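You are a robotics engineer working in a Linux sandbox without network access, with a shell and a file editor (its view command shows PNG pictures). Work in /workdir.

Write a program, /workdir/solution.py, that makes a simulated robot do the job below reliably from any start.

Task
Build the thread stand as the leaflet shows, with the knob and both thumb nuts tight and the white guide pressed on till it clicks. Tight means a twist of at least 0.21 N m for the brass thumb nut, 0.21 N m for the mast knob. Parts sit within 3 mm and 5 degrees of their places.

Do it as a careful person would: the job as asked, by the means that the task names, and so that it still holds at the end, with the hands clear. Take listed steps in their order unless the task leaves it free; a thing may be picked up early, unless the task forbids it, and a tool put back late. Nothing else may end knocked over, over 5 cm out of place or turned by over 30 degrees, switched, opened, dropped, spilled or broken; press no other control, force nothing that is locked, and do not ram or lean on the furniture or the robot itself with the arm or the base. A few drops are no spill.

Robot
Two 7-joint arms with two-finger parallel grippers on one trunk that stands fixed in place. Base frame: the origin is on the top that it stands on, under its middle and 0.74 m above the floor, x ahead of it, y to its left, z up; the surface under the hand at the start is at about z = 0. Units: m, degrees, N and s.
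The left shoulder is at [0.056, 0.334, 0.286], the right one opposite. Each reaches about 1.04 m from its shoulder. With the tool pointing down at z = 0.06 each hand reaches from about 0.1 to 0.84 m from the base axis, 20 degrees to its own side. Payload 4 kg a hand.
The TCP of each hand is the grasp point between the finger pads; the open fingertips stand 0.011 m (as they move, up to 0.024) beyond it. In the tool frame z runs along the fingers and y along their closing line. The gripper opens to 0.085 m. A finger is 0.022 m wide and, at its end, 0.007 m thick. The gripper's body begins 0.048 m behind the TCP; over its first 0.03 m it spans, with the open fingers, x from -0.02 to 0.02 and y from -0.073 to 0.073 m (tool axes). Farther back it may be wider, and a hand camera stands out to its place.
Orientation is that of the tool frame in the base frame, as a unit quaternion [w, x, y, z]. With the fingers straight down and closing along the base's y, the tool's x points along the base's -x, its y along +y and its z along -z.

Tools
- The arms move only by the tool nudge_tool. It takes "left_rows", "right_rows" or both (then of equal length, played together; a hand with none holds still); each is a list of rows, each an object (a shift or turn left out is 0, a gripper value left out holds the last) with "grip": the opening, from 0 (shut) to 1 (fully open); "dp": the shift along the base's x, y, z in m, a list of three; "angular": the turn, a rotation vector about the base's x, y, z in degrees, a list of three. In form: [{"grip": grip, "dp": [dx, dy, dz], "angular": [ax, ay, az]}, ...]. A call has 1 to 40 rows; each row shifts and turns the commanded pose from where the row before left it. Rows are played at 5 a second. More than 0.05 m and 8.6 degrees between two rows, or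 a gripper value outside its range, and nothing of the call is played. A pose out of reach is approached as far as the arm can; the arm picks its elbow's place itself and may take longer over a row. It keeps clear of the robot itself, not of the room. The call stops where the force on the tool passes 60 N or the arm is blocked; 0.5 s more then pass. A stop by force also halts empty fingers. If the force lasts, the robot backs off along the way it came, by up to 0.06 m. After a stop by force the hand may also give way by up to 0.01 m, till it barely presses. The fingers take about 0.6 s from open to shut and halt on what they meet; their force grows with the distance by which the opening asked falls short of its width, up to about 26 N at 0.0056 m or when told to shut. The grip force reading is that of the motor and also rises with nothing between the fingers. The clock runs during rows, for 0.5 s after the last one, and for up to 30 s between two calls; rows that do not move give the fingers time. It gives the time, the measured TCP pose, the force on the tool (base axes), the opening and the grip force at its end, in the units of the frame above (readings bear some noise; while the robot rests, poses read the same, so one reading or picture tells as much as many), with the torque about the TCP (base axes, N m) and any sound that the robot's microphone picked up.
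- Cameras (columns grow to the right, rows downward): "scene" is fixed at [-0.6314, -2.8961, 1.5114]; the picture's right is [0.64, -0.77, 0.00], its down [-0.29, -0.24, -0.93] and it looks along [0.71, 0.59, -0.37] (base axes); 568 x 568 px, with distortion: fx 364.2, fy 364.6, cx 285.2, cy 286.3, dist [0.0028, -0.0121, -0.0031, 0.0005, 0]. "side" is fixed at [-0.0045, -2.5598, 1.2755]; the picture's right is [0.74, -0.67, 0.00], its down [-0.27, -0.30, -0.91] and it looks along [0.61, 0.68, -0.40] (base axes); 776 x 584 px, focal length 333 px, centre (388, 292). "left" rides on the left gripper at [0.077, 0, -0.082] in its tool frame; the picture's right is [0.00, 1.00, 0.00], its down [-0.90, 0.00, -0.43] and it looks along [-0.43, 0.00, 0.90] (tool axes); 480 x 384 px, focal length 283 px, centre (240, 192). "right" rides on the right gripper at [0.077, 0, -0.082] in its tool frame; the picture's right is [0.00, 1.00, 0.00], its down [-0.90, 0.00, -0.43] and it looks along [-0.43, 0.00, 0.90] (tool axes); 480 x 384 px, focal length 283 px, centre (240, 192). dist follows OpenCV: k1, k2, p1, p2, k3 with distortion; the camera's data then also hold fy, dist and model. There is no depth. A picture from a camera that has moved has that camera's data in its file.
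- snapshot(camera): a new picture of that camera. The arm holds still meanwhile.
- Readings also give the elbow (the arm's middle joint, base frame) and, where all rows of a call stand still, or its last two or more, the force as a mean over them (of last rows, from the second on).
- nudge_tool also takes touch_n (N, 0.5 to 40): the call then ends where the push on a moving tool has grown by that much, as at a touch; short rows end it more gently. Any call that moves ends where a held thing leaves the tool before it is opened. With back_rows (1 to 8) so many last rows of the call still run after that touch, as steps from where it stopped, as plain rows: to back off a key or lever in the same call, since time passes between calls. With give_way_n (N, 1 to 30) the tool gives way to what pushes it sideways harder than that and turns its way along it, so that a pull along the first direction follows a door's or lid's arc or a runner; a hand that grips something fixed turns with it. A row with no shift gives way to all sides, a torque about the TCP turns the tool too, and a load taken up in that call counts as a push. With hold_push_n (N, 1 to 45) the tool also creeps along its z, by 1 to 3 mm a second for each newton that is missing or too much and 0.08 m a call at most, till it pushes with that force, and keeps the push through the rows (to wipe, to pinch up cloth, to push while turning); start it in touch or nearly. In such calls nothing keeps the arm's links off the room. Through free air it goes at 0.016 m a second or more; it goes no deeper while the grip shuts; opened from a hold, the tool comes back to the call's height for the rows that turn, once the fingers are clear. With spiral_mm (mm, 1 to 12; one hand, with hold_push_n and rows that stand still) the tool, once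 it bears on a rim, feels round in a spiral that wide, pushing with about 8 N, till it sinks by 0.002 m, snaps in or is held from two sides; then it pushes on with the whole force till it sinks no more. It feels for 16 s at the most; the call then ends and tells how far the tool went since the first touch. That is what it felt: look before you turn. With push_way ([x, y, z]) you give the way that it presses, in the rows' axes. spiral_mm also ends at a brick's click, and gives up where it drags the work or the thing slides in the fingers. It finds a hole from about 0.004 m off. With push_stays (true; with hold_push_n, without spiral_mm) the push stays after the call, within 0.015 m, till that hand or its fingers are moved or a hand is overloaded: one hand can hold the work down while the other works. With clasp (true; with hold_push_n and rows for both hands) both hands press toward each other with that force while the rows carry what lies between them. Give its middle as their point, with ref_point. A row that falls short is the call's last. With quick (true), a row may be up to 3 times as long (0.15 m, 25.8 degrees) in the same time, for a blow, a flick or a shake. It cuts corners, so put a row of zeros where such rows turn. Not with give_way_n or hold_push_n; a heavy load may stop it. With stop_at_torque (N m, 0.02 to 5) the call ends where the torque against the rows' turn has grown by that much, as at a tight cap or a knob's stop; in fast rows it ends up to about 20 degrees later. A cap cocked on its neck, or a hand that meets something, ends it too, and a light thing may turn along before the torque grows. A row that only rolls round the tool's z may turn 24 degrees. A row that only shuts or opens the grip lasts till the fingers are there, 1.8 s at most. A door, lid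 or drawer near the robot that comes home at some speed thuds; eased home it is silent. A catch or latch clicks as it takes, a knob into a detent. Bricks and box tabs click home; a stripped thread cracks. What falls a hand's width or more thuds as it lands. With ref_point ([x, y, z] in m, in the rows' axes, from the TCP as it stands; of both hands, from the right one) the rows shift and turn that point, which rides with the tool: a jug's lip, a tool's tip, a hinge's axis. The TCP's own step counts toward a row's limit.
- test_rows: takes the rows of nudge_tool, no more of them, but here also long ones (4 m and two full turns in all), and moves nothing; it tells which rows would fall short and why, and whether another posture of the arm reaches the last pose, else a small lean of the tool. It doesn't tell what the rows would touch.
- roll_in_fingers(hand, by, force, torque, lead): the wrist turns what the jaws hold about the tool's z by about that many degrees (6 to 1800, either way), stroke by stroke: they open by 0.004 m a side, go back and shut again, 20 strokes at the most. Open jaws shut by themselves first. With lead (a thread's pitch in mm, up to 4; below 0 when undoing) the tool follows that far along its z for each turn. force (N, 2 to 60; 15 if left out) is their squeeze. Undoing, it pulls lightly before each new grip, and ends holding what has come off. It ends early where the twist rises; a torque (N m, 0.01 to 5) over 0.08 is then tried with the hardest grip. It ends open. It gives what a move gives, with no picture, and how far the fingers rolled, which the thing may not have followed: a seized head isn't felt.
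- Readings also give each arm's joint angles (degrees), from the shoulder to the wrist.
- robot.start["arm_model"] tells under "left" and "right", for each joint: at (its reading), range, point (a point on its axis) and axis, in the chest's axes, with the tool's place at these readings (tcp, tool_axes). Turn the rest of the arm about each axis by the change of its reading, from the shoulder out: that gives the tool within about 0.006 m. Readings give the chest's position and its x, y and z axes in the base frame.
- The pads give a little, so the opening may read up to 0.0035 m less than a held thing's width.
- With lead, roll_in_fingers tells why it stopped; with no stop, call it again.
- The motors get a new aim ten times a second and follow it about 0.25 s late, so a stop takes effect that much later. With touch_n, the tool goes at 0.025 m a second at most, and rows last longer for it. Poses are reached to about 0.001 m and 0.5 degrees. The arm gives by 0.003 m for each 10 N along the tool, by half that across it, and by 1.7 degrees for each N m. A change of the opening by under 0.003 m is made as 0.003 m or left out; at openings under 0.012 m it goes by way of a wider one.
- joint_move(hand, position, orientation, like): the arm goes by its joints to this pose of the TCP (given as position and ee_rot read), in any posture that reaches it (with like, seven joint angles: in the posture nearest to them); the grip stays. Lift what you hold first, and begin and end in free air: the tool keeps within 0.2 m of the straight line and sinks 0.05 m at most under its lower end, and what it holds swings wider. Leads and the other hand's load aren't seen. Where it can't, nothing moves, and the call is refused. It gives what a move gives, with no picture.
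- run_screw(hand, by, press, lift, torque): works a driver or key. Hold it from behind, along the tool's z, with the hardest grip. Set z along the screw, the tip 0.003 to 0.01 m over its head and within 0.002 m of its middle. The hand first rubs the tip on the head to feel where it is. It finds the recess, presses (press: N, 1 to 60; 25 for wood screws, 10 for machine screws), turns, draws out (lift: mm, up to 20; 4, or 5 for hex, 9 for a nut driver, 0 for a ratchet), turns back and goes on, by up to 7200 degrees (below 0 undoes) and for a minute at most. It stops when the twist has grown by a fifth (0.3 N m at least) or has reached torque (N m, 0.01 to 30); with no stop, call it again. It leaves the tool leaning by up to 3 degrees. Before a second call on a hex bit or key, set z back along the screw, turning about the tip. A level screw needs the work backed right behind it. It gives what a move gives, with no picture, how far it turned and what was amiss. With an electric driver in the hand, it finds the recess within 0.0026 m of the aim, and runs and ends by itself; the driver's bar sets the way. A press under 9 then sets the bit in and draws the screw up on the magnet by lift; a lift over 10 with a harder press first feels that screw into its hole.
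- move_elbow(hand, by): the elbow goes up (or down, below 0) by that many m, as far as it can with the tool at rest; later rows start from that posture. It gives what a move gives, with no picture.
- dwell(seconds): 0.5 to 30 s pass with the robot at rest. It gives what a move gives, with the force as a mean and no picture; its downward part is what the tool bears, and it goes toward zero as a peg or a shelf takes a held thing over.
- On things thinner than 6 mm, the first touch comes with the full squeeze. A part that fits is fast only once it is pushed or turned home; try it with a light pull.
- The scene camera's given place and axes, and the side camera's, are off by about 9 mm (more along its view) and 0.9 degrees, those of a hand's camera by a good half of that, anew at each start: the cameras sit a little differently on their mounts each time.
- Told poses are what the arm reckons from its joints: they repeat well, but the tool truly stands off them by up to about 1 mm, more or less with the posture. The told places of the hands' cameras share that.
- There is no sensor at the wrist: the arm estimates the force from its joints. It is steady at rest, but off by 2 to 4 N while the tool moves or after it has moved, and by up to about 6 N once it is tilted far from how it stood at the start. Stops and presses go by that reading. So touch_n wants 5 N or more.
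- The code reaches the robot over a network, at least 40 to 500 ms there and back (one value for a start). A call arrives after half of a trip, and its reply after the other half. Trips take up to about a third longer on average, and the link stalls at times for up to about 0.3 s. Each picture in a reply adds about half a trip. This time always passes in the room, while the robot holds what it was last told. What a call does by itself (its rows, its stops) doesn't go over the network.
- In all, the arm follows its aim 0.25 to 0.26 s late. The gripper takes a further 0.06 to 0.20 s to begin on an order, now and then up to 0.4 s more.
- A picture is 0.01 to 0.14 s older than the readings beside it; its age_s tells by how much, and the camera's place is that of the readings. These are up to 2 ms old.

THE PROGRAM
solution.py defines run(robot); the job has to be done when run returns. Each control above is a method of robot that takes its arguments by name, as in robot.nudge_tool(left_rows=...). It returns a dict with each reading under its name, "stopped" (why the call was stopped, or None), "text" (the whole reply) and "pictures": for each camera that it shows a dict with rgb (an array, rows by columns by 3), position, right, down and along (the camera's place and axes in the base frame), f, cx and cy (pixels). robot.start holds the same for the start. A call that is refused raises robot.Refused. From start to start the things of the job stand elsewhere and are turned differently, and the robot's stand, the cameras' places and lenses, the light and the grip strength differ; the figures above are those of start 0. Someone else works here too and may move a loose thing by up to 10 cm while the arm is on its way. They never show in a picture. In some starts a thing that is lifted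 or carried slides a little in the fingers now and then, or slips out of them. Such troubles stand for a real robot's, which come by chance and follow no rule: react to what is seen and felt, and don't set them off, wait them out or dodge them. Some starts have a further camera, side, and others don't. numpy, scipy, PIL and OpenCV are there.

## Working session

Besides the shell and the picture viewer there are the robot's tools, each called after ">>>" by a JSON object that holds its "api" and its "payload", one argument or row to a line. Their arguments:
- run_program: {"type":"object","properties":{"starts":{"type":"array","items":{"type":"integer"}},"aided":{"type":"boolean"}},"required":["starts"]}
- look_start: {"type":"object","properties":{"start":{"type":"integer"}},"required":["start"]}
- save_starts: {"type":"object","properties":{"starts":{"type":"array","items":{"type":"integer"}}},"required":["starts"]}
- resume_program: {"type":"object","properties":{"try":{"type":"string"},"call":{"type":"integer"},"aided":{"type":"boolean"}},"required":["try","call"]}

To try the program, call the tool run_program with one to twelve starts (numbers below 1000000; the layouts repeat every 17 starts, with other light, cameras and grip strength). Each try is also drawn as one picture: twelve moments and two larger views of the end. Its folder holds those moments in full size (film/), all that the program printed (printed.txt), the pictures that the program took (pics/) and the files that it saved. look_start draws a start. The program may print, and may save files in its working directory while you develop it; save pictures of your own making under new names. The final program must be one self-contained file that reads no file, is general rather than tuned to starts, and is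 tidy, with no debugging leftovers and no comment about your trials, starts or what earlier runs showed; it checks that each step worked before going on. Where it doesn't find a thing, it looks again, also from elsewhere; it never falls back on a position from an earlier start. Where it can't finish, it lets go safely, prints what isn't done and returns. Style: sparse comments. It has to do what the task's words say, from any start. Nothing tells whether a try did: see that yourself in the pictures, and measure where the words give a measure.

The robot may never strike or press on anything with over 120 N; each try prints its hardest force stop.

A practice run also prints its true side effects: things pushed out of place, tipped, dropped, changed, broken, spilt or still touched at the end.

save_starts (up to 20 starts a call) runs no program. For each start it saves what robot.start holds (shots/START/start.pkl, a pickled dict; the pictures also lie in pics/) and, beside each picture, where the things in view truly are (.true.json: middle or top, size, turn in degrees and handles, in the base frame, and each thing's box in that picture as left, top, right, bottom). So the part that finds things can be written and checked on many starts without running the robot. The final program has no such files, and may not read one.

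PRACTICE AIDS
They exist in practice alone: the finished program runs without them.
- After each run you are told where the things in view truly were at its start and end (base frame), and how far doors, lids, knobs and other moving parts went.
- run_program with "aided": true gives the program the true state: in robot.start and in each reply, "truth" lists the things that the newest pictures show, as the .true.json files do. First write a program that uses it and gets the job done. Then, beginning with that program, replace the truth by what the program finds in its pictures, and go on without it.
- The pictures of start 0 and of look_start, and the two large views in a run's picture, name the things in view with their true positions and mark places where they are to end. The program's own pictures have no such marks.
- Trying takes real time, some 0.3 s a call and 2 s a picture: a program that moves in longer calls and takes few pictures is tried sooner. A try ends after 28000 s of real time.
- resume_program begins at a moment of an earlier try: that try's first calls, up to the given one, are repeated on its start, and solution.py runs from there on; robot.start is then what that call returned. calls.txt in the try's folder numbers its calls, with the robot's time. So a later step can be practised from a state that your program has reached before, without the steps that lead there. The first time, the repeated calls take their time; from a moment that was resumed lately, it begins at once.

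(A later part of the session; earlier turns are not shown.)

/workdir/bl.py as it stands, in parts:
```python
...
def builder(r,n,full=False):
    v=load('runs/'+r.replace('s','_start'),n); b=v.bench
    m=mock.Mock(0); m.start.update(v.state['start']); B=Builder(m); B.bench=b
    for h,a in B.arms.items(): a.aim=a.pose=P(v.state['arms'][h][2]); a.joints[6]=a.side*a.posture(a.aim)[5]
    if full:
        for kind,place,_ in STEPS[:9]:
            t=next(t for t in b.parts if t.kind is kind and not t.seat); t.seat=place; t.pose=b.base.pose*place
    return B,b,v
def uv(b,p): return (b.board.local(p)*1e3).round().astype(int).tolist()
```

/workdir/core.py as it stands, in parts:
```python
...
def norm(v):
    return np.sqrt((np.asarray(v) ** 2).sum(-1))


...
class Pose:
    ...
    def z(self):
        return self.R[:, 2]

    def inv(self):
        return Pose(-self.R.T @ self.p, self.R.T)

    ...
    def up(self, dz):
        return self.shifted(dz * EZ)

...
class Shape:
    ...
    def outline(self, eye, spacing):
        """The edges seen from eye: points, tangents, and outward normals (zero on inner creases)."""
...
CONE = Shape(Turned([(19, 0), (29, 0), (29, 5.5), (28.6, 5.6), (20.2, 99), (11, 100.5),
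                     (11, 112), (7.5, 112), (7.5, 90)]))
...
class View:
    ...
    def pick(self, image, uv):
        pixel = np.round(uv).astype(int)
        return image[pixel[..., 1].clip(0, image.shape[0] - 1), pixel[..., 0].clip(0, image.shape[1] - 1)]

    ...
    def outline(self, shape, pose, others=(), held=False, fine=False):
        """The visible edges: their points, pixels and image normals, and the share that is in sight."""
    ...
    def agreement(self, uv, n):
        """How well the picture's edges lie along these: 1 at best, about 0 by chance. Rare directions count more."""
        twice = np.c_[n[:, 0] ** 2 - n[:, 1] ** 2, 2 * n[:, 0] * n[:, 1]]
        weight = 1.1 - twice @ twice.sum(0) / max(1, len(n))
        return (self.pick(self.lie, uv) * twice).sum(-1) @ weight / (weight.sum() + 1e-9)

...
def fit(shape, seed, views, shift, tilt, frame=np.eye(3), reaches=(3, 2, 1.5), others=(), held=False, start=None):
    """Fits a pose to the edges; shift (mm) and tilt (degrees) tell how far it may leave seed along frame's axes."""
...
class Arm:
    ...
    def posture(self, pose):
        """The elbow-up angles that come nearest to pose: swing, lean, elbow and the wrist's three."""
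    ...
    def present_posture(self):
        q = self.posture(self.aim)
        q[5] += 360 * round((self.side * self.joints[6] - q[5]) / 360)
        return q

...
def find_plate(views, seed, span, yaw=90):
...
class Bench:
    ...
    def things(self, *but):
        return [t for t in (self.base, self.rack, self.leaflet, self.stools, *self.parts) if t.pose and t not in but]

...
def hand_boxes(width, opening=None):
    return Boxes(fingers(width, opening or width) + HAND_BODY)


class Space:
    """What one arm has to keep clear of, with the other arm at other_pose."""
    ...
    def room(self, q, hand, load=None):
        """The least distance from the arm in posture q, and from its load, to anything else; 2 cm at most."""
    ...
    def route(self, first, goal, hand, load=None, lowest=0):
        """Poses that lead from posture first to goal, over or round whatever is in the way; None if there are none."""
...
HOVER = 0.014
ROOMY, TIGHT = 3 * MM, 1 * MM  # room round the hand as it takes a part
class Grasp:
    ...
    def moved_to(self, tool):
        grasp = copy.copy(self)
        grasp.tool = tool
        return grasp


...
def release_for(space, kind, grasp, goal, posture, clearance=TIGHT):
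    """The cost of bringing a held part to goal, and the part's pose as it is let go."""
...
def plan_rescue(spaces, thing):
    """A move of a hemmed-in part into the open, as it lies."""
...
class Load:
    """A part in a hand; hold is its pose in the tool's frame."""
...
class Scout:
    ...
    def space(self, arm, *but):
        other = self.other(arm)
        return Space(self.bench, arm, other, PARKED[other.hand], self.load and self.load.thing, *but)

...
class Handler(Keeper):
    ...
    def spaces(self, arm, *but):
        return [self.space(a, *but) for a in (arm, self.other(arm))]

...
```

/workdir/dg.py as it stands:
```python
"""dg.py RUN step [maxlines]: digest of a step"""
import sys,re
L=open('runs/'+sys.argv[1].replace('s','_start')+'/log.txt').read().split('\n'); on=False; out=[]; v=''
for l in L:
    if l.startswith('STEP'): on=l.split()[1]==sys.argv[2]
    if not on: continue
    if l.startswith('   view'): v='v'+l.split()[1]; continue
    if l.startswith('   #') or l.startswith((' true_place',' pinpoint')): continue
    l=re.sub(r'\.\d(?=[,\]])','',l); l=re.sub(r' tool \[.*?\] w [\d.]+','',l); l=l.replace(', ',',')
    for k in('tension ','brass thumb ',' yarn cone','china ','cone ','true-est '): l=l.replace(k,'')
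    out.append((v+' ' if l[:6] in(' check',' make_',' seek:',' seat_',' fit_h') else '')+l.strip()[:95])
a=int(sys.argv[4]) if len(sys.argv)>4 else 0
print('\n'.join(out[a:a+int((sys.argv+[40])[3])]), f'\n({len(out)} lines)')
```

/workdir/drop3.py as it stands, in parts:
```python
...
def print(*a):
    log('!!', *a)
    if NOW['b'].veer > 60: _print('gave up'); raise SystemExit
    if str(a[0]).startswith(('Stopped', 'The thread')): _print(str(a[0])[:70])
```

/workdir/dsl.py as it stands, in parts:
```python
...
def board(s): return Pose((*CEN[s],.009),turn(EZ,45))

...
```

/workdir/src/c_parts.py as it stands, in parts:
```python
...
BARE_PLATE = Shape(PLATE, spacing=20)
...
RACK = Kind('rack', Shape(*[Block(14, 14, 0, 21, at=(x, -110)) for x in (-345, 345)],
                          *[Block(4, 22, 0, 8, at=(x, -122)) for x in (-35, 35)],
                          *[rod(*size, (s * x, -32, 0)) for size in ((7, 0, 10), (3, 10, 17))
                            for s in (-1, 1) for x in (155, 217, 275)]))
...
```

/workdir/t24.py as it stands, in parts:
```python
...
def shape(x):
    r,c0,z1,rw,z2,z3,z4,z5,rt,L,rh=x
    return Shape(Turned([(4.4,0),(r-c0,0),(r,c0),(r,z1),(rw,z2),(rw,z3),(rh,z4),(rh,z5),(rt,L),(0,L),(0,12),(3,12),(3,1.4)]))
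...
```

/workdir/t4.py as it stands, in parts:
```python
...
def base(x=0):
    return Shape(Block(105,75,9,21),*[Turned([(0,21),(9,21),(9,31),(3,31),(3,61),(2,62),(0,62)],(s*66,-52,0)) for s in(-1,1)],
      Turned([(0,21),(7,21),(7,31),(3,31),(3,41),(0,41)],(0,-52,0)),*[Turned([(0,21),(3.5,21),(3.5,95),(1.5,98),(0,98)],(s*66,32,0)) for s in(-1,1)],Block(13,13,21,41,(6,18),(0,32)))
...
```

View /workdir/v.png

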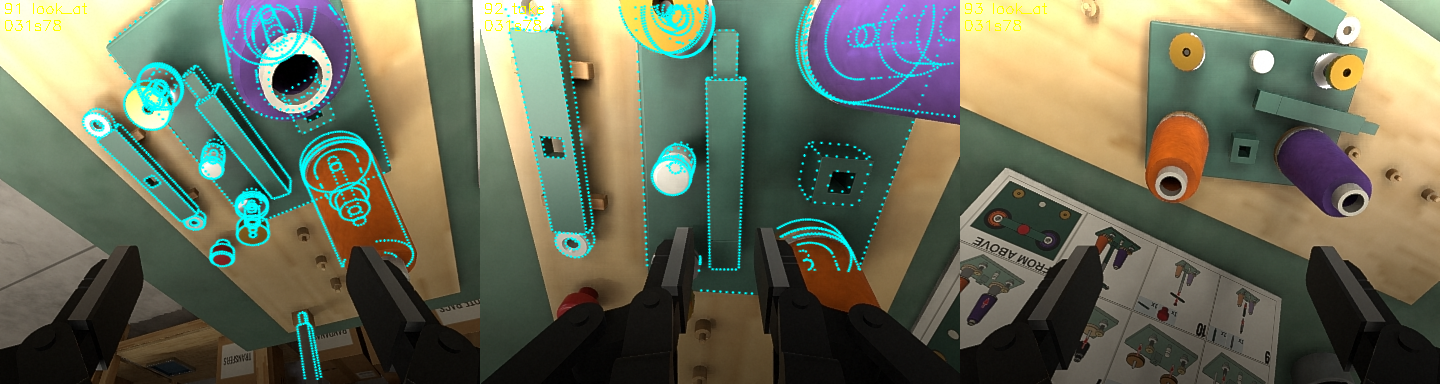

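```bash
cd /workdir; sed -n 850,866p runs/031_start90/log.txt | cut -c1-150; echo; python3 dg.py 031s78 16 70
```

```text
   view 162 #591 look_at
   #592 t1709.0 l33 [-26.2, -76.7, 169.6] F[0.7, -0.4, -1.4] w85.3 J3,7 2,114 e0.66  
   view 163 #593 look_at
 make_out: False at [3.2, -92.9, 5.4] guide arm [3.2, -93.6, 9.8] t29 s0.61 | true-est [0.1, -1.1, 0.2] t27 (23s)
 plan: none (2s)
 plan: none (2s)
 plan: none (2s)
 plan: none (2s)
 plan_rescue: none (9s)
   #594 t1743.9 l16 [3.8, -93.9, 74.0] F[-0.9, -1.4, 0.5] w0.0 J3,7 23,36 e0.59  
   #595 t1745.0 l1 [3.1, -93.7, 50.9] F[0.2, -0.2, -0.2] w0.0 J3,7 23,37 e0.58  
   #596 t1747.7 l8 [2.8, -95.3, 42.1] F[0.1, -1.2, 6.6] w0.0 J3,7 23,37 e0.57 {'hold_push_n': 7} 
   #597 t1749.2 l28 [6.8, -95.4, 41.9] F[0.6, -0.3, -1.0] w0.0 J3,7 23,37 e0.57 {'hold_push_n': 7} {'stopped': 'row 3 (: the force on the tool passed 
   #598 t1750.8 l3 [6.7, -95.5, 82.2] F[0.8, 0.1, -2.1] w0.0 J3,7 24,36 e0.59  {'stops so far': '1, the hardest at 60 N'}
!! the guide arm lay where it could not be taken
   #599 t1752.9 l5 [3.2, -7.3, 236.8] F[1.8, -0.5, -0.2] w85.3 J3,7 34,15 e0.67  {'stops so far': '1, the hardest at 60 N'}
   view 164 #600 look_at

STEP 16 silver mast after call 404 t1153.7 cpu 133
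watch: ['purple [-66,32,79] t0 s0.79','orange [66,32,79] t0 s0.77','mast knob LOST']
v104 check: False silver mast LOST | true [312,-217,70] t0
v107 make_out: False at [345,-110,70] silver mast LOST | true [312,-217,70] t0 (23s)
!! the left hand fell short: None
!! the left hand fell short: None
!! the left hand fell short: None
v114 make_out: False at [345,-110,70] silver mast LOST | true [209,-107,70] t0 (23s)
watch: ['silver mast LOST','purple [-66,32,79] t0 s0.79','orange [66,32,79] t0 s0.77']
!! the right hand fell short: None
v160 make_out: False at [-454,73,22] silver mast LOST | true [209,-107,70] t0 (22s)
v163 make_out: False at [-463,60,11] silver mast LOST | true [209,-107,70] t0 (22s)
!! the silver mast is not to be found
follow_base: [0,0,0] 0.0
v171 make_out: False at [345,-110,70] silver mast LOST | true [209,-107,70] t0 (23s)
v174 make_out: False at [-81,-22,22] silver mast LOST | true [209,-107,70] t0 (23s)
!! the right hand fell short: None
!! the right hand fell short: None
!! the right hand fell short: None
!! the left hand fell short: None
!! the left hand fell short: None
!! the left hand fell short: None
v214 make_out: False at [-130,-6,20] silver mast LOST | true [209,-106,70] t0 (24s)
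v217 make_out: True at [209,-83,9] silver mast [210,-106,70] t0 s0.57 | [-0,-0,-0] t0 (23s)
v217 seek: silver mast [210,-106,70] t0 s0.57 (206s)
v218 check: True silver mast [210,-105,70] t0 s0.57LR | [-0,-1,-0] t0
plan: left cost 3 tilt 0 to [-0,32,127]
v220 fit_held: [-0,-0,-0] [-0,0,0] e0.61 [-0,0,0] tilt 0
lower: left -0.9 of 19,off [0,0]
v221 seat_in: -0.39 1.4
v222 seat_in: -0.40 -0.1
v223 seat_in: -0.25 -0.0
v224 seat_in: -0.25 1.5
!! the silver mast is not down on its place
follow_base: [0,0,0] 0.0
v237 make_out: False at [-0,32,216] silver mast LOST | true [2,31,69] t0 (22s)
v240 make_out: False at [-0,32,196] silver mast LOST | true [2,31,69] t0 (22s)
v243 make_out: False at [209,-106,70] silver mast LOST | true [2,31,69] t0 (22s)
v246 make_out: False at [-170,156,0] silver mast LOST | true [73,57,9] t90 (21s)
v249 make_out: False at [-98,-15,22] silver mast LOST | true [73,57,9] t90 (21s)
v289 make_out: False at [197,-148,9] silver mast LOST | true [73,57,9] t90 (22s)
v292 make_out: False at [74,67,26] silver mast LOST | true [73,57,9] t90 (22s)
!! the silver mast is not to be found
END t2976.0 calls 869 views 292 cpu 845
 
(45 lines)
```

```bash
cd /workdir; cat bl.py; cat src/i_scout.py
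```

```text
from rv import *
import mock,time
def builder(r,n,full=False):
    v=load('runs/'+r.replace('s','_start'),n); b=v.bench
    m=mock.Mock(0); m.start.update(v.state['start']); B=Builder(m); B.bench=b
    for h,a in B.arms.items(): a.aim=a.pose=P(v.state['arms'][h][2]); a.joints[6]=a.side*a.posture(a.aim)[5]
    if full:
        for kind,place,_ in STEPS[:9]:
            t=next(t for t in b.parts if t.kind is kind and not t.seat); t.seat=place; t.pose=b.base.pose*place
    return B,b,v
def uv(b,p): return (b.board.local(p)*1e3).round().astype(int).tolist()


# ---------------------------------------------------------------- looking about

PARKED = {'right': Pose((0.38, -0.42, 0.3), turn(EZ, -15) @ DOWN),
          'left': Pose((0.46, 0.58, 0.34), turn(EZ, 30) @ DOWN)}

# Looks over the bench: the aim (mm from the base's middle, along the board), the distance and the camera's side.
SURVEY = {'right': [(-120, 40, 420, -90), (-400, 30, 400, -90), (-390, -50, 400, 0), (-130, -90, 400, 90),
                    (0, 0, 270, 90), (0, 0, 270, 0), (0, 0, 270, -90)],
          'left': [(40, 60, 420, -90), (300, 140, 400, -90), (310, -60, 400, -45), (190, -110, 400, 180),
                   (0, 0, 270, 180), (0, 0, 270, -90), (0, 0, 270, 0)]}


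class Load:
    """A part in a hand; hold is its pose in the tool's frame."""

    def __init__(self, arm, thing, grasp):
        self.arm, self.thing, self.grasp, self.hold, self.width = arm, thing, grasp, grasp.tool.inv(), arm.width
        self.crooked = False

    def slipped(self):
        return self.arm.width < self.width - max(5 * MM, 0.3 * self.width)

    def dangle(self):
        """Takes the part to hang from the fingertips in some unknown way."""
        self.crooked = True
        self.hold = self.grasp.tool.inv().shifted(-0.6 * self.thing.shape.radius * self.arm.pose.R[2])
        raise Trouble(f'the {self.thing.kind.name} hangs crooked')


class Scout:
    def __init__(self, robot):
        self.robot, self.bench = robot, Bench()
        self.arms = {hand: Arm(robot, hand) for hand in PARKED}
        self.views, self.load = [], None

    def other(self, arm):
        return self.arms['left' if arm.hand == 'right' else 'right']

    def space(self, arm, *but):
        other = self.other(arm)
        return Space(self.bench, arm, other, PARKED[other.hand], self.load and self.load.thing, *but)

    def travel(self, arm, goal, opening=None):
        """Moves through free air: low with a load, else over the top of any cone, wherever it may stand."""
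        other = self.other(arm)
        if goal is not PARKED[arm.hand] and norm(other.aim.p - PARKED[other.hand].p) > 0.02:
            self.travel(other, PARKED[other.hand])
        hand, load, hang = hand_boxes(*sorted((arm.width, opening or arm.width))), None, 0.025
        if self.load and self.load.arm is arm:
            load = self.load.hold, self.load.thing.shape.bounds
            hang = max(hang, -(self.load.hold(self.load.thing.shape.hull) @ goal.R[2]).min())
        lowest = (CONE.height + 0.02 + hang) * (norm((goal.p - arm.aim.p)[:2]) > 0.12)
        rows = self.space(arm).route(arm.present_posture(), goal, hand, load, lowest)
        if rows is None:
            arm.missed.append(arm.posture(goal))
            raise Trouble(f'no free way for the {arm.hand} hand')
        arm.raise_elbow()
        way, stopped = [arm.aim, *rows], arm.play(rows, opening)
        if arm.reckon() > 8 * MM or stopped:
            if load and self.load.slipped():
                raise Trouble(f'the {self.load.thing.kind.name} slipped out')
            if load and 'left the tool' in str(stopped):
                self.load.dangle()
            arm.missed.append(arm.posture(goal))
            arm.retrace(way, aloft=bool(load))
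            raise Trouble(f'the {arm.hand} hand fell short: {stopped}')
        if goal is PARKED[arm.hand] and abs(arm.joints[2]) > 60:
            arm.swing_to(goal)

    def forgive(self):
        """Lets the arms try again the postures that they failed to get to; tells whether there were any."""
        count = sum(len(arm.missed) for arm in self.arms.values())
        for arm in self.arms.values():
            arm.missed = []
        return count > 0

    def look(self, arm):
        if self.load:
            self.load.thing.pose = self.load.arm.pose * self.load.hold
        self.views = self.views[-19:] + [arm.look()]
        return self.views[-1]

    def look_at(self, arm, target, distance, heading=None, slant=0):
        for pose in itertools.islice(self.space(arm).vantages(target, distance, heading, slant), 3):
            with reported():
                self.travel(arm, pose, FULL_OPENING)
                return self.look(arm)

    def wake(self):
        """Lifts both hands and brings the arms into the posture that the routes count on."""
        for arm in self.arms.values():
            arm.line(Pose([*arm.aim.p[:2], max(arm.aim.p[2], 0.36)], arm.aim.R))
        for arm in (self.arms['left'], self.arms['right']):
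            for R in (turn(EZ, yaw) for yaw in (0, 90, -90)):
                if arm.swing_to(Pose(PARKED[arm.hand].up(0.04).p, R @ PARKED[arm.hand].R)):
                    break
            self.travel(arm, PARKED[arm.hand])

    def find_board(self):
        arm = self.arms['right']
        for x, y in ((0.45, 0.08), (0.5, -0.2), (0.4, 0.3), (0.25, 0)):
            view = self.look_at(arm, np.array([x, y, 0]), 0.46, 0)
            plate = view and find_plate([view], Pose((x, y, BOARD_TOP)), 0.25)
            if plate:
                away = np.sign(plate.R[:, 1] @ (self.arms['left'].shoulder - plate.p))
                return Pose(plate.p, plate.R * [away, away, 1])
        raise Trouble('the base is not to be seen')

    def survey(self, arm):
        """Looks over this arm's half of the bench and calibrates its camera on the base; returns the base's pose."""
        board = self.bench.board
        for veer in (0, 30, -30):
            for u, v, distance, side in SURVEY[arm.hand]:
                self.look_at(arm, board([u * MM, v * MM, 0]), distance * MM, bearing(board.R[:, 0]) + side + veer)
            views = [view for view in self.views if view.arm is arm]
            seed = views and (find_plate(views[-3:], board, 0.1 * bool(veer), 48) or board)
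            plate, share = calibrate(arm, views, seed) if seed else (None, 0)
            if share > 0.7:
                arm.wood = wood_colour(views, plate)
                return plate
            arm.mount, self.views = Pose(), [view for view in self.views if view not in views]
        raise Trouble(f'the {arm.hand} camera does not make out the base')

    def get_bearings(self):
        bench = self.bench
        self.wake()
        bench.lay_out(self.find_board())
        bench.leaflet.pose = bench.board * Pose((0, 0.225, 0.122), turn(EX, 60))
        right, left = [self.survey(arm) for arm in self.arms.values()]
        bench.lay_out(right.toward(left, 0.5))
        bench.leaflet.pose = find_leaflet(self.views, bench.board) or bench.leaflet.pose
```

```bash
cd /workdir; cat src/j_keep.py
```

```text
# ---------------------------------------------------------------- keeping track of the parts

class Keeper(Scout):
    def __init__(self, robot):
        super().__init__(robot)
        self.veer = 0  # degrees by which the next search looks from elsewhere
        self.blanks = []  # places where a part seemed to be and was not

    def doubted(self, found):
        return sum(kind is found.kind and norm(place - found.middle) < 0.01 for kind, place in self.blanks) > 1

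    def glance(self, target, *how):
        """A view of target by the nearer arm or else the other, if either gets one."""
        arm = self.arms['left' if self.bench.board.local(target)[0] > -0.05 else 'right']
        return self.look_at(arm, target, *how) or self.look_at(self.other(arm), target, *how)

    def take_stock(self):
        bench = self.bench
        bench.parts = [Thing(kind, bench.board * place, racked=True) for kind, place in RACKED]
        bench.parts += [Thing(kind) for kind in LOOSE]
        hints = [hint for kind in dict.fromkeys(LOOSE) for hint in self.recognise(kind, self.views)]
        for thing in bench.parts:
            if not thing.pose:
                with reported():
                    self.seek(thing, hints)

    def recognise(self, kind, views):
        """Gives the lost parts of a kind the places where the views show one; returns the unsure finds."""
        bench = self.bench
        kin, others, hints = [t for t in bench.parts if t.kind is kind], bench.things(), []
        finds = [bench.revisit(haunt, views[-1], others) for t in kin if not t.pose for haunt in t.haunts
                 if kind.turns < 4 or abs(unit(haunt.middle - views[-1].camera.p) @ haunt.pose.z) < 0.93]
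        for found in sorted(finds + bench.search(kind, views, others), key=lambda f: -f.score):
            lost = [t for t in kin if not t.pose and not self.doubted(found)]
            if lost and all(norm(found.middle - t.middle) > 0.8 * kind.width for t in kin + hints if t.pose):
                if found.score > SURE:
                    lost[0].become(found)
                elif found.score > 0.25:
                    hints.append(found)
        return hints

    def make_out(self, thing, place):
        """Looks from three sides for a part that may rest on other things near place; tells whether it is there."""
        kind, others = thing.kind, self.bench.things(thing)
        views = [self.glance(place, 0.18 + kind.shape.radius, side, -15) for side in (-45, 75, 195)]
        views = [view for view in views if view]
        if not any(angle(a.camera.p - place, b.camera.p - place) > 20 for a in views for b in views):
            return False
        found = self.bench.perched(kind, place, views, others)
        known = likeness(kind, thing.pose, views, others) + 0.03 if thing.pose else 0
        twin = any(t.kind is kind and norm(t.middle - found.middle) < 0.8 * kind.width for t in others)
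        if found.score < max(known, 0.42 if kind.turns else SURE) or twin or self.doubted(found):
            return False
        thing.become(found)
        return True

    def scan(self, thing, looks):
        """Takes these looks till a lost part is found, and nearer ones at unsure finds; returns what stays unsure."""
        tried, unsure = [], []
        while looks and not thing.pose:
            target, distance, heading = looks.pop(0)
            view = self.glance(target, distance, heading)
            if not view:
                continue
            self.watch(view)
            for hint in self.recognise(thing.kind, [view])[:2]:
                if distance < 0.25:
                    unsure.append(hint)
                elif all(norm(hint.middle - place) > 0.02 for place in tried):
                    tried.append(hint.middle)
                    looks.insert(0, (hint.middle, 0.22, None))
        return sorted(unsure, key=lambda hint: -hint.score)

    def seek(self, thing, hints=()):
        """Looks for a lost part: where it seemed to be, round its last places, then all over the bench."""
        near = [(hint.middle, 0.22, None) for hint in hints if hint.kind is thing.kind][:3]
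        last = distinct([haunt.middle * [1, 1, 0] for haunt in thing.haunts[::-1]], 0.03)
        near += [(place, 0.33, side + self.veer) for side in (-45, 135) for place in last]
        far = [(self.bench.board([u, v, 0]), 0.36, side + self.veer) for side in (-45, 135, 45)
               for u in (-0.42, -0.15, 0.1, 0.35) for v in (0.09, -0.15)]
        perches = [haunt.middle if haunt.racked else np.r_[haunt.middle[:2], 0.05]
                   for haunt in thing.haunts[::-1] if haunt.racked or thing.kind.turns]
        for looks, places in ((near, perches), (far, [])):
            places += [hint.middle for hint in self.scan(thing, looks)[:2]]
            for place in distinct(places, 8 * MM):
                if not thing.pose:
                    self.make_out(thing, place)
        if not thing.pose:
            self.veer, self.blanks = self.veer + 50, []
            raise Trouble(f'the {thing.kind.name} is not to be found')

    def watch(self, view, *but):
        """Notices loose parts that have been moved; tells whether any has."""
        bench, moved = self.bench, False
        for thing in bench.parts:
            if not thing.pose or thing.seat or thing.racked or thing in but:
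                continue
            kind, others = thing.kind, bench.things(thing)
            if (view.outline(kind.shape, thing.pose, others)[3] > 0.7 and view.cover(kind, thing.pose, 0.2)[0] < 0.2
                    and view.slide(kind.shape, thing.pose, others, 0.15)[0] < 0.4):
                thing.lose()
                moved = True
            for found in bench.search(kind, [view], bench.things())[:1] if thing.pose and kind.shape is CONE else ():
                if found.score > SURE:
                    thing.become(found)
                    moved = True
        for kind in {thing.kind for thing in bench.parts if not thing.pose}:
            self.recognise(kind, [view])
        return moved

    def follow_base(self):
        """Looks whether the base has been pushed, on the board or with it; returns its move."""
        bench, base = self.bench, self.bench.base
        view = self.glance(base.pose.p, 0.33)
        seed = view and find_plate([view], base.pose, 0.1, 24)
        if not seed:
            return Pose()
        others = bench.things(base, bench.rack)
        plate = fit(BARE_PLATE, seed, [view], (5, 5, 0), (0, 0, 2), reaches=(6, 4, 2, 1.5), others=others)
        move = plate * base.pose.inv()

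        def gain(shape, pose):
            now, before = (view.agreement(*view.outline(shape, way, others)[1:3]) for way in (move * pose, pose))
            return now - before

        corners = base.pose(BARE_PLATE.hull)
        if norm(move(corners) - corners).max() < 3 * MM or gain(BARE_PLATE, base.pose) < 0.15:
            return Pose()
        whole = gain(RACK.shape, bench.rack.pose) > 0
        for thing in bench.things():
            if thing.seat or thing is base or whole and (thing.racked or thing is bench.rack):
                thing.pose = move * thing.pose
        bench.board = bench.rack.pose
        return move

    def check(self, thing, view):
        """Brings a part's pose up to date from a near view; tells whether the view leaves no doubt."""
        kind, others = thing.kind, self.bench.things(thing)
        if thing.racked:
            found = self.bench.revisit(thing, view, others)
            if found.score > SURE - 0.1:
                thing.pose = found.pose
                return True
        fits = self.bench.examine(thing, view)
        if fits[0].score < SURE - 0.05:
            thing.lose()
            self.recognise(kind, [view])
            return False
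        moved = norm(fits[0].middle - thing.middle) > 0.012
        thing.become(fits[0])
        rivals = [f for f in fits if f.score > thing.score - 0.08 and angle(f.pose.z, thing.pose.z) > 7]
        either_way = kind.turns == 4 and right_way_round(kind.shape, thing.pose, thing.views, others)[0] < 0.35
        return not (moved or rivals or either_way or thing.leaning)

    def inspect(self, thing):
        """Makes sure of how a part lies and of what is round it; returns the arm that looked."""
        heading, slant, sure = None, 0, False
        for _ in range(5):
            if not thing.pose:
                self.seek(thing)
                heading, slant = None, 0
            place = thing.middle
            view = self.glance(place, 0.18 + np.ptp(thing.pose(thing.shape.hull), axis=0).max() / 2, heading, slant)
            if not view:
                raise Trouble(f'no view of the {thing.kind.name}')
            self.watch(view, thing)
            sure = self.check(thing, view) or slant and thing.pose and norm(thing.middle - place) < 8 * MM
            if not thing.pose or sure and not thing.racked and thing.score < 0.58 + 0.15 * thing.leaning:
                sure = self.make_out(thing, place) or sure
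            for cone in [t for t in self.bench.parts if t.shape is CONE and not t.pose and t is not thing]:
                self.seek(cone)
            if sure:
                return self.views[-1].arm
            heading, slant = bearing(view.tool.R[:, 1]) + 90 - 90 * np.sign(view.arm.roll), -15
        raise Trouble(f'the {thing.kind.name} is not to be made out')
```

```bash
cd /workdir; export OMP_NUM_THREADS=1; cat rv.py; cat > t82.py <<'E'
from bl import *
B,b,v=builder('031s78',92)
t=next(t for t in b.parts if t.kind.name=='green mast')
arm=B.arms['left']
plan=plan_rescue(B.spaces(arm,t),t)
print(plan.arm.hand,uv(b,plan.pick.p),uv(b,plan.goal.pose.p),plan.pick.z@b.board.R, plan.pick.R[:,0]@b.board.R)
arm.aim=arm.pose=plan.pick; arm.width=.0182; arm.joints[6]=arm.side*arm.posture(arm.aim)[5]
B.load=Load(arm,t,plan.grasp)
arm.aim=arm.pose=plan.pick.up(.03)
load=B.load; hold=load.hold; goal=plan.goal
_,pose=release_for(B.space(arm),t.kind,load.grasp.moved_to(hold.inv()),goal,arm.present_posture(),TIGHT/10)
G=pose.up(goal.pose.p[2]+goal.rise+HOVER-pose.p[2])*hold.inv()
hand=hand_boxes(arm.width); L=(hold,t.shape.bounds); sp=B.space(arm)
hang=max(.025,-(hold(t.shape.hull)@G.R[2]).min()); lowest=(CONE.height+.02+hang)*(norm((G.p-arm.aim.p)[:2])>.12)
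_d=Space.detour
def d(*a): print('detour'); return _d(*a)
Space.detour=d
rows=sp.route(arm.present_posture(),G,hand,L,lowest)
for k,r in enumerate(rows):
    q=arm.posture(r); print(k+1,uv(b,r.p),uv(b,(r*hold).p),round(sp.room(q,hand)*1e3,1),round(sp.room(q,hand,L)*1e3,1),q.round())
E
python3 t82.py
```

```text
"""load logged views with their state"""
from dsl import *
kinds={k.name:k for k in LOOSE+[r[0] for r in RACKED]}
def P(p): return p and Pose(*p)
def load(run,n):
    d=raw(f'{run}/v{n:03d}.pkl'); a=FA(d['hand']); a.mount=Pose(*d['mount']); a.wood=d['cast']; a.pose=Pose(*d['tcp']); a.width=d['width']
    v=View(d,a); v.tag=d['tag']; v.number=n; v.truth=d['truth']; v.t=d['t']; e=v.state=d['extra']
    B=v.bench=Bench(); B.board=B.rack.pose=B.stools.pose=P(e['board']); B.base.pose=P(e['base']); B.leaflet.pose=P(e['leaflet'])
    for nm,p,le,ra,se,la in e['parts']:
        t=Thing(kinds[nm],P(p),le,ra); t.seat=P(se); B.parts.append(t)
    v.held=e['load'] and B.parts[e['load'][0]]; v.hold=e['load'] and P(e['load'][1]); v.grasp=e['load'] and grasps(v.held.kind)[e['load'][4]][1]
    return v
def tags(run): return [(k+1,pickle.load(open(f,'rb'))['tag']) for k,f in enumerate(sorted(glob.glob(run+'/v[0-9]*.pkl')))]
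def sheet(T,cols):
    T=list(T)
    while len(T)%cols: T.append(0*T[0])
    cv2.imwrite('v.png',np.vstack([np.hstack(T[i:i+cols]) for i in range(0,len(T),cols)]))
def full(v,scale=1,over=True):
    im=cv2.resize(np.ascontiguousarray(v.rgb[:,:,::-1]),None,fx=scale,fy=scale,interpolation=cv2.INTER_CUBIC)
    for t in v.bench.things() if over else ():
        if t.kind in(LEAFLET,STOOLS,RACK): continue
        for p in (v.outline(t.shape,t.pose,(),t is v.held)[1]+.5)*scale-.5: cv2.circle(im,(int(p[0]*8),int(p[1]*8)),5,(255,255,0),-1,cv2.LINE_AA,3)
    cv2.putText(im,f'{v.number} {v.tag}',(3,13),0,.5,(0,255,255),1); return im
if __name__=='__main__':
    run=glob.glob(f'runs/{sys.argv[1]}')[0]
    sheet([full(load(run,abs(int(n))),float(sys.argv[3]),int(n)>0) for n in sys.argv[4:]],int(sys.argv[2]))
left [24, -25, 43] [-135, -120, 9] [-1.13875635e-18  1.34989917e-18 -1.00000000e+00] [-9.97176464e-01 -7.50939441e-02 -2.09278315e-18]
1 [15, -32, 97] [-70, -50, 77] 20.0 2.8 [-29.  39.  89.   0.  51.  94.]
2 [6, -38, 100] [-76, -67, 80] 17.9 6.3 [-30.  39.  88.   0.  52.  85.]
3 [-3, -44, 108] [-80, -83, 88] 20.0 14.3 [-31.  39.  87.   0.  54.  77.]
4 [-12, -50, 104] [-84, -98, 84] 18.7 12.0 [-33.  40.  86.   0.  54.  68.]
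5 [-21, -55, 94] [-86, -113, 73] 12.6 9.6 [-34.  41.  86.   0.  53.  60.]
6 [-30, -61, 107] [-87, -126, 86] 18.3 16.7 [-35.  41.  84.   0.  55.  52.]
7 [-39, -66, 109] [-88, -138, 88] 19.4 16.6 [-36.  41.  84.   0.  56.  43.]
8 [-49, -71, 109] [-88, -148, 88] 19.5 15.2 [-37.  41.  83.   0.  56.  35.]
9 [-59, -76, 109] [-88, -158, 88] 19.9 15.6 [-38.  42.  82.   0.  57.  26.]
10 [-69, -80, 118] [-87, -165, 98] 20.0 20.0 [-39.  41.  80.   0.  59.  18.]
11 [-79, -85, 120] [-86, -171, 99] 20.0 20.0 [-40.  42.  79.   0.  59.  10.]
12 [-89, -89, 120] [-86, -176, 99] 20.0 20.0 [-41.  42.  79.   0.  60.   1.]
13 [-100, -93, 113] [-85, -178, 92] 20.0 20.0 [-42.  43.  78.   0.  59.  -7.]
14 [-110, -97, 92] [-85, -180, 71] 20.0 20.0 [-44.  45.  78.   0.  57. -16.]
15 [-121, -100, 76] [-85, -179, 55] 20.0 20.0 [-45.  47.  78.   0.  55. -24.]
16 [-132, -103, 65] [-86, -177, 45] 20.0 20.0 [-46.  48.  78.   0.  54. -32.]
17 [-142, -106, 65] [-88, -174, 44] 20.0 20.0 [-47.  48.  77.   0.  55. -41.]
18 [-153, -109, 65] [-91, -169, 44] 20.0 20.0 [-48.  49.  76.   0.  55. -49.]
19 [-165, -112, 64] [-95, -163, 44] 20.0 20.0 [-49.  49.  76.   0.  56. -58.]
20 [-176, -114, 64] [-100, -156, 44] 20.0 20.0 [-50.  49.  75.   0.  56. -66.]
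21 [-187, -116, 64] [-107, -148, 44] 20.0 20.0 [-51.  50.  74.   0.  57. -74.]
22 [-199, -117, 64] [-114, -139, 44] 20.0 20.0 [-52.  50.  73.   0.  57. -83.]
23 [-210, -119, 64] [-124, -130, 44] 20.0 20.0 [-54.  51.  72.   0.  58. -91.]
24 [-222, -120, 53] [-135, -120, 33] 20.0 20.0 [ -55.   52.   72.    0.   57. -100.]
```

```bash
cd /workdir; export OMP_NUM_THREADS=1; cat > t83.py <<'E'
from bl import *
for r,n in [('031s78',93),('031s78',87)]:
    B,bench,view=builder(r,n); base=bench.base
    seed=find_plate([view],base.pose,.1,24)
    others=bench.things(base,bench.rack)
    plate=fit(BARE_PLATE,seed,[view],(5,5,0),(0,0,2),reaches=(6,4,2,1.5),others=others)
    move=plate*base.pose.inv()
    for sh,pose in ((BARE_PLATE,base.pose),(RACK.shape,bench.rack.pose)):
        print([round(view.agreement(*view.outline(sh,w,others)[1:3]),2) for w in (move*pose,pose)])
E
python3 t83.py; grep -l "follow_base: \[-\?[1-9]" runs/02[4-9]*/log.txt runs/03*/log.txt; grep -h -B1 "follow_base: \[-\?[1-9]" runs/02[4-9]*/log.txt runs/03*/log.txt; cat src/c_parts.py
```

```text
[np.float64(0.61), np.float64(-0.05)]
[np.float64(0.02), np.float64(-0.0)]
[np.float64(0.91), np.float64(0.92)]
[np.float64(0.29), np.float64(0.25)]
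runs/031_start78/log.txt
   view 93 #372 look_at
 follow_base: [34.5, -41.4, -0.0] 23.4 


# ---------------------------------------------------------------- the kit

class Kind:
    """A kind of part; the pads may close on it at the heights in holds.

    tint bounds log(red / green), log(blue / green) and log(green), all against the board's wood.
    rests are the tilts at which it lies still, asides those at which it may be put down (from a small
    one it rocks upright). turns is its symmetry (0: round); a reversible part is the same upside down."""

    def __init__(self, name, shape, tint=None, holds=(), rests=(0,), asides=(0,),
                 turns=0, screwed=False, reversible=False):
        self.name, self.shape, self.turns, self.rests, self.screwed = name, shape, turns, rests, screwed
        self.reversible = reversible
        self.tint, self.holds, self.width = np.array(tint), np.array(holds) * MM, np.ptp(shape.skin[:, 1])
        self.asides, self.leans = asides, () if turns else (14, 35) if shape.radius < 0.02 else (14,)
        self.rolls, self.lengthwise = not turns and max(rests) > 0, EX if turns == 2 else EZ

    def attitudes(self, tilt, yaw=None):
        """The ways in which it may be turned at this tilt; with yaw, only those along that line."""
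        step = 360 if tilt % 180 == 0 else 45 if tilt in self.leans else 15
        yaws = range(0, 360, step) if yaw is None else (yaw, yaw + 180)
        return [turn(EZ, yaw) @ turn(EY, tilt) for yaw in yaws]

    def along(self, middle, way, step):
        """Its poses along a line, with either end first, rolled in steps of so many degrees."""
        spin = np.arange(0, 360 / self.turns, step) if self.turns else [0]
        for flip, roll in grid([0] if self.reversible else [0, 180], spin):
            R = swing(EZ, way) @ turn(EZ, bearing(way) + roll) @ turn(EY, flip) @ swing(self.lengthwise, EZ)
            yield Pose(middle - R @ self.shape.middle, R)


class Thing:
    """Something on the bench. It has a seat once it is built in; while it is lost it has no pose, only haunts."""

    def __init__(self, kind, pose=None, leaning=False, racked=False):
        self.kind, self.shape, self.pose, self.leaning, self.racked = kind, kind.shape, pose, leaning, racked
        self.views, self.score, self.seat, self.haunts = [], 0, None, []

    def become(self, other):
        vars(self).update(vars(other), haunts=self.haunts)

    def leave(self, remembered=0):
        self.haunts = self.haunts[:remembered] + [Thing(self.kind, self.pose, self.leaning, self.racked)]
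        self.racked = False

    def lose(self):
        self.leave(2)
        self.pose = None

    @property
    def middle(self):
        return self.pose(self.shape.middle)


def grey(darkest, brightest):
    return (-0.25, -0.04), (0.12, 0.42), (darkest, brightest)


ANY = (-5, 5)
GREEN = (-0.7, -0.15), (-0.02, 0.32), ANY
CONE = Shape(Turned([(19, 0), (29, 0), (29, 5.5), (28.6, 5.6), (20.2, 99), (11, 100.5),
                     (11, 112), (7.5, 112), (7.5, 90)]))
GUIDE = Kind('china guide', Shape(Turned([(3.8, 0), (9, 0), (9, 11.6), (6.4, 15.2), (6.4, 16.2), (9, 19.5), (9, 23.9),
                                          (0, 23.9), (0, 12), (3, 12)])), grey(-0.3, 5), [11], (0, 90, 180), (0, 90))
DISC = Kind('tension disc', Shape(Turned([(4, 0), (15, 0.9), (15, 3.5), (4, 4.4)])),
            grey(-1, 5), [2.5], reversible=True)
SPRING = Kind('tension spring', Shape(ring(4.5, 6.6, 0, 17.8)),
              grey(-5, -0.5), [13, 9], (0, 90), (0, 90), reversible=True)
NUT = Kind('brass thumb nut', Shape(Turned([(2.7, 0), (7, 0), (7, 4), (13.6, 4), (13.6, 14), (2.7, 14)])),
           ((-0.22, 0.25), (-1.1, -0.19), ANY), [10], (0, 90, 180), (0, 22, 90), screwed=True)
PAD = Kind('cork pad', Shape(ring(4.4, 29, 0, 9.6)),
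           ((0.055, 0.17), (-0.26, -0.07), ANY), [6], asides=(0, 20), reversible=True)
HOLDER = Kind('cone holder', Shape(Turned([(4.2, 0), (18.3, 0), (14.3, 40), (10.4, 41), (10.4, 54), (4.2, 54)])),
              ((-0.25, 0.05), (0.03, 0.45), (-5, -0.7)), [49, 28], (0, 96, 180), (0, 96))
PURPLE = Kind('purple yarn cone', CONE, ((0, 0.45), (0.65, 1.3), ANY), [66, 80], (0, 95), (0, 95))
ORANGE = Kind('orange yarn cone', CONE, ((0.35, 0.85), (-1.4, -0.5), ANY), [66, 80], (0, 95), (0, 95))
GREEN_MAST = Kind('green mast', Shape(Block(5, 5, 0, 20), Block(9, 9, 20, 130, hole=(5.6, 20))),
                  GREEN, [110, 70], [90], (90, 65), turns=4)
SILVER_MAST = Kind('silver mast', Shape(Block(5, 5, 0, 20), Block(9, 9, 20, 120),
                                        Block(5, 5, 120, 128), rod(2.5, 128, 138)),
                   ((-0.25, 0.06), (-0.03, 0.42), (-0.9, 5)), [104, 70], [90], (90, 65), turns=4)
GUIDE_ARM = Kind('guide arm', Shape(Block(57, 11, 0, 10, hole=(5.7, 11)),
                                    *[ring(4.5, 11, 1, 9, (x, 0, 0)) for x in (-66, 66)]),
                 GREEN, [6], turns=2, reversible=True)
KNOB = Kind('mast knob', Shape(Turned([(2.5, 0), (7.7, 0), (7.7, 11), (13.7, 11), (13.7, 22.5), (12.2, 24), (0, 24),
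                                       (0, 10), (2.5, 10)])),
            ((0.4, 1.6), (0.15, 0.6), ANY), [19], (0, 62, 90, 180), (0, 12, 62, 90), screwed=True)

LEAD = 1.0 * MM
BOARD_TOP = 9 * MM
PLATE = Block(105, 75, -9, 13, soft=2)
POSTS = [solid for x in (-66, 66) for solid in
         (rod(9, 13, 23.8, (x, -52, 0)), rod(3, 23.8, 59, (x, -52, 0)), rod(4, 13, 89, (x, 32, 0)))]
POSTS += [rod(7, 13, 24, (0, -52, 0)), rod(3, 24, 35, (0, -52, 0)), Block(13, 13, 13, 37, (5.5, 20), (0, 32))]
BASE = Kind('base', Shape(PLATE, *POSTS, spacing=4))
BOARD = Kind('board', Shape(Block(400, 140, -9, 0, at=(0, -20)), spacing=50))
BARE_PLATE = Shape(PLATE, spacing=20)
EASEL = (0, 155, -8, 1), (-10, 125, -40, -8), (-22, 90, -85, -40), (-37, 55, -140, -85)
LEAFLET = Kind('leaflet', Shape(*[Block(214, half, z0, z1, at=(0, y)) for y, half, z0, z1 in EASEL], spacing=10))
RACK = Kind('rack', Shape(*[Block(14, 14, 0, 21, at=(x, -110)) for x in (-345, 345)],
                          *[Block(4, 22, 0, 8, at=(x, -122)) for x in (-35, 35)],
                          *[rod(*size, (s * x, -32, 0)) for size in ((7, 0, 10), (3, 10, 17))
                            for s in (-1, 1) for x in (155, 217, 275)]))
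STOOLS = Kind('stools', Shape(*[Block(90, 100, -9, 110, at=(x, 415)) for x in (-650, 375)], spacing=10))

# Where the board holds the parts that come racked, from the middle of the base.
RACKED = [(DISC, at(s * x, -32, 10)) for s in (-1, 1) for x in (155, 217)]
RACKED += [(SPRING, at(x, -32, 10)) for x in (-275, 275)]
RACKED += [(GREEN_MAST, at(-345, -110, 1)), (SILVER_MAST, at(345, -110, 1)), (GUIDE_ARM, at(0, -122, 8))]
LOOSE = [PURPLE, ORANGE, KNOB, HOLDER, HOLDER, NUT, NUT, PAD, PAD, GUIDE]

# The leaflet's steps: the part, its place on the base, and the height (mm) of the post or socket that it goes on.
SIDES = (-66, 66)
STEPS = [(GUIDE, at(0, -52, 24), 35)]
STEPS += [(DISC, at(x, -52, z), 59) for x in SIDES for z in (24, 28.4)]
STEPS += [(kind, at(x, -52, z), 59) for kind, z in ((SPRING, 32.8), (NUT, 50.8)) for x in SIDES]
STEPS += [(kind, at(x, 32, z), 89) for kind, z in ((PAD, 13.6), (HOLDER, 23.8)) for x in SIDES]
STEPS += [(PURPLE, at(-66, 32, 23.8), 89), (ORANGE, at(66, 32, 23.8), 89)]
STEPS += [(GREEN_MAST, at(0, 32, 17.8), 37.5), (SILVER_MAST, at(0, 32, 127.8), 147.8)]
STEPS += [(GUIDE_ARM, at(0, 32, 248), 266), (KNOB, at(0, 32, 258), 265)]
```

```bash
cd /workdir; export OMP_NUM_THREADS=1; sed -i 's/(RACK.shape,bench.rack.pose)/(BOARD.shape,bench.rack.pose)/' t83.py; python3 t83.py; grep -n "BOARD\b" src/* | cut -c1-150; cat ed.py; cat t26.py; cat mock.py
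```

```text
[np.float64(0.61), np.float64(-0.05)]
[np.float64(0.14), np.float64(-0.04)]
[np.float64(0.91), np.float64(0.92)]
[np.float64(0.98), np.float64(0.98)]
src/c_parts.py:98:BOARD = Kind('board', Shape(Block(400, 140, -9, 0, at=(0, -20)), spacing=50))
src/f_bench.py:264:        weights = [view.unexplained([*others, Thing(BOARD, self.board)]) * view.free_of(self.leaflet) for view in views]
def sub(p,a,b,n=1):
    p=p if '/' in p or p.endswith('.py') else __import__('glob').glob(f'src/{p}_*.py')[0]
    s=open(p).read(); assert s.count(a)>=1,(p,a); open(p,'w').write(s.replace(a,b) if n==0 else s.replace(a,b,n))
def between(p,a,b,new):
    p=p if '/' in p or p.endswith('.py') else __import__('glob').glob(f'src/{p}_*.py')[0]
    s=open(p).read(); i=s.index(a); j=s.index(b,i+1) if b else len(s); open(p,'w').write(s[:i]+new+s[j:])
"""whole build on the kinematic mock with perfect perception"""
from t20 import *
import core as C
class M(mock.Mock):
    def nudge_tool(s,**k):
        h='left' if 'left_rows' in k else 'right'; r=super().nudge_tool(**k)
        w=s.want
        if w and r[h+'_gripper_width']<w and s.hand==h: s.st[h+'_gripper_width']=r[h+'_gripper_width']=w
        if k.get('hold_push_n',0)>20: r['heard']='snap'
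        if 'stop_at_torque' in k and 'hold_push_n' not in k:
            s.k+=1
            if s.k>8: r['stopped']='torque'
        return r
class V:
    def __init__(s,arm): s.arm=arm; s.tool=arm.pose
Arm.look=lambda a:V(a)
Keeper.make_out=lambda *a:False; Keeper.check=lambda s,t,v:True; Keeper.watch=lambda *a:False; Handler.pinpoint=lambda s,t,v:t.pose; C.fit_held=lambda sh,h,v,j:h
Builder.true_place=lambda *a:np.zeros(3); Builder.seat_in=lambda *a:(1,0)
_sk=[-6,0]*99; Builder.skew=lambda *a:_sk.pop(0)
_lo=Handler.lower
def lo(s,tool,left):
    if s.load.thing.kind.screwed and left: _lo(s,tool.up(left-.002),0); s.robot.k=0; return left-.002
    return _lo(s,tool,left)
Handler.lower=lo
_d=Space.detour
def det(s,*a):
    t=time.time(); r=_d(s,*a); print(f' D{r and len(r)}({time.time()-t:.0f}s)',end=''); return r
Space.detour=det
_take=Handler.take
def take(s,t,P):
    s.robot.want=P.grasp.width; s.robot.hand=P.arm.hand
    if P.cost>62 or not P.goal.final: print(f" {t.kind.name[-8:]}:{P.arm.hand[0]}{P.cost:.0f}t{P.grasp.tilt}"+('' if P.goal.final else f'>{np.round(s.bench.board.local(P.goal.pose.p)[:2]/MM).astype(int)}'),end='',flush=True)
    _take(s,t,P)
Handler.take=take
_lg=Handler.let_go
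def lg(s,p): s.robot.want=0; return _lg(s,p)
Handler.let_go=lg
for s in map(int,sys.argv[1:]):
    S,b=setup(s); m=M(s); m.want=m.k=0; B=Builder(m); B.bench=b
    for t in b.parts[:9]: t.racked=True
    g=[t for t in b.parts if t.kind is GUIDE][0]
    if angle(g.pose.z,EZ)<60:
        R=turn(EZ,70)@turn(EY,90); g.pose=b.settled(g.shape,Pose(g.middle-R@g.shape.middle,R))
    for a in B.arms.values(): a.swing_to(PARKED[a.hand])
    t0=time.time(); print('s',s,end='')
    try: B.build(); B.clear_off()
    except Trouble as e: print('STOP',e)
    print(f' | robot {m.t:.0f}s calls {m.calls} cpu {time.time()-t0:.0f}s',flush=True)
"""Kinematic stand-in for quick checks of the logic (no physics; pictures replayed or blank)."""
import pickle,numpy as np
from scipy.spatial.transform import Rotation as Rot
import lib0
class Refused(Exception): pass
class Mock:
    Refused=Refused
    def __init__(s,start=0,render=None):
        s.start=pickle.load(open(f'shots/{start}/start.pkl','rb')); s.st=dict(s.start); s.render=render; s.t=0; s.calls=0
        s.P={h:(np.array(s.st[h+'_position']),lib0.q2R(s.st[h+'_ee_rot'])) for h in('left','right')}
    def out(s):
        s.calls+=1
        for h,(p,R) in s.P.items():
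            s.st[h+'_position']=p.tolist(); s.st[h+'_ee_rot']=lib0.R2q(R); s.st[h+'_joint angles']=lib0.like(h,p,R)
        s.st['t']=round(s.t,1); s.st['stopped']=None; return dict(s.st)
    def nudge_tool(s,left_rows=None,right_rows=None,**k):
        for h,rows in(('left',left_rows),('right',right_rows)):
            if not rows: continue
            assert len(rows)<=40
            for r in rows:
                p,R=s.P[h]; d=np.array(r.get('dp',[0,0,0])); w=np.array(r.get('angular',[0,0,0]))
                roll=np.linalg.norm(d)<1e-9 and np.linalg.norm(np.cross(w,R[:,2]))<.05
                assert np.linalg.norm(d)<=.05 and np.linalg.norm(w)<=(24 if roll else 8.6),(d,w)
                s.P[h]=(p+d,Rot.from_rotvec(w,degrees=True).as_matrix()@R)
                if 'grip' in r: s.st[h+'_gripper_width']=r['grip']*.085
            s.t+=.2*len(rows)+.7
        return s.out()
    def joint_move(s,hand,position,orientation,like=None):
        s.P[hand]=(np.array(position),lib0.q2R(orientation)); s.t+=8; return s.out()
    def move_elbow(s,hand,by): s.calls-=1; return s.out()
    def snapshot(s,camera):
        p,R=s.P[camera]; C=R@lib0.CAM_R
        pic=dict(position=p+R@lib0.CAM_P,right=C[:,0],down=C[:,1],along=C[:,2],f=283.,cx=240,cy=192)
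        pic['rgb']=s.render(pic); return {'pictures':{camera:pic}}
```

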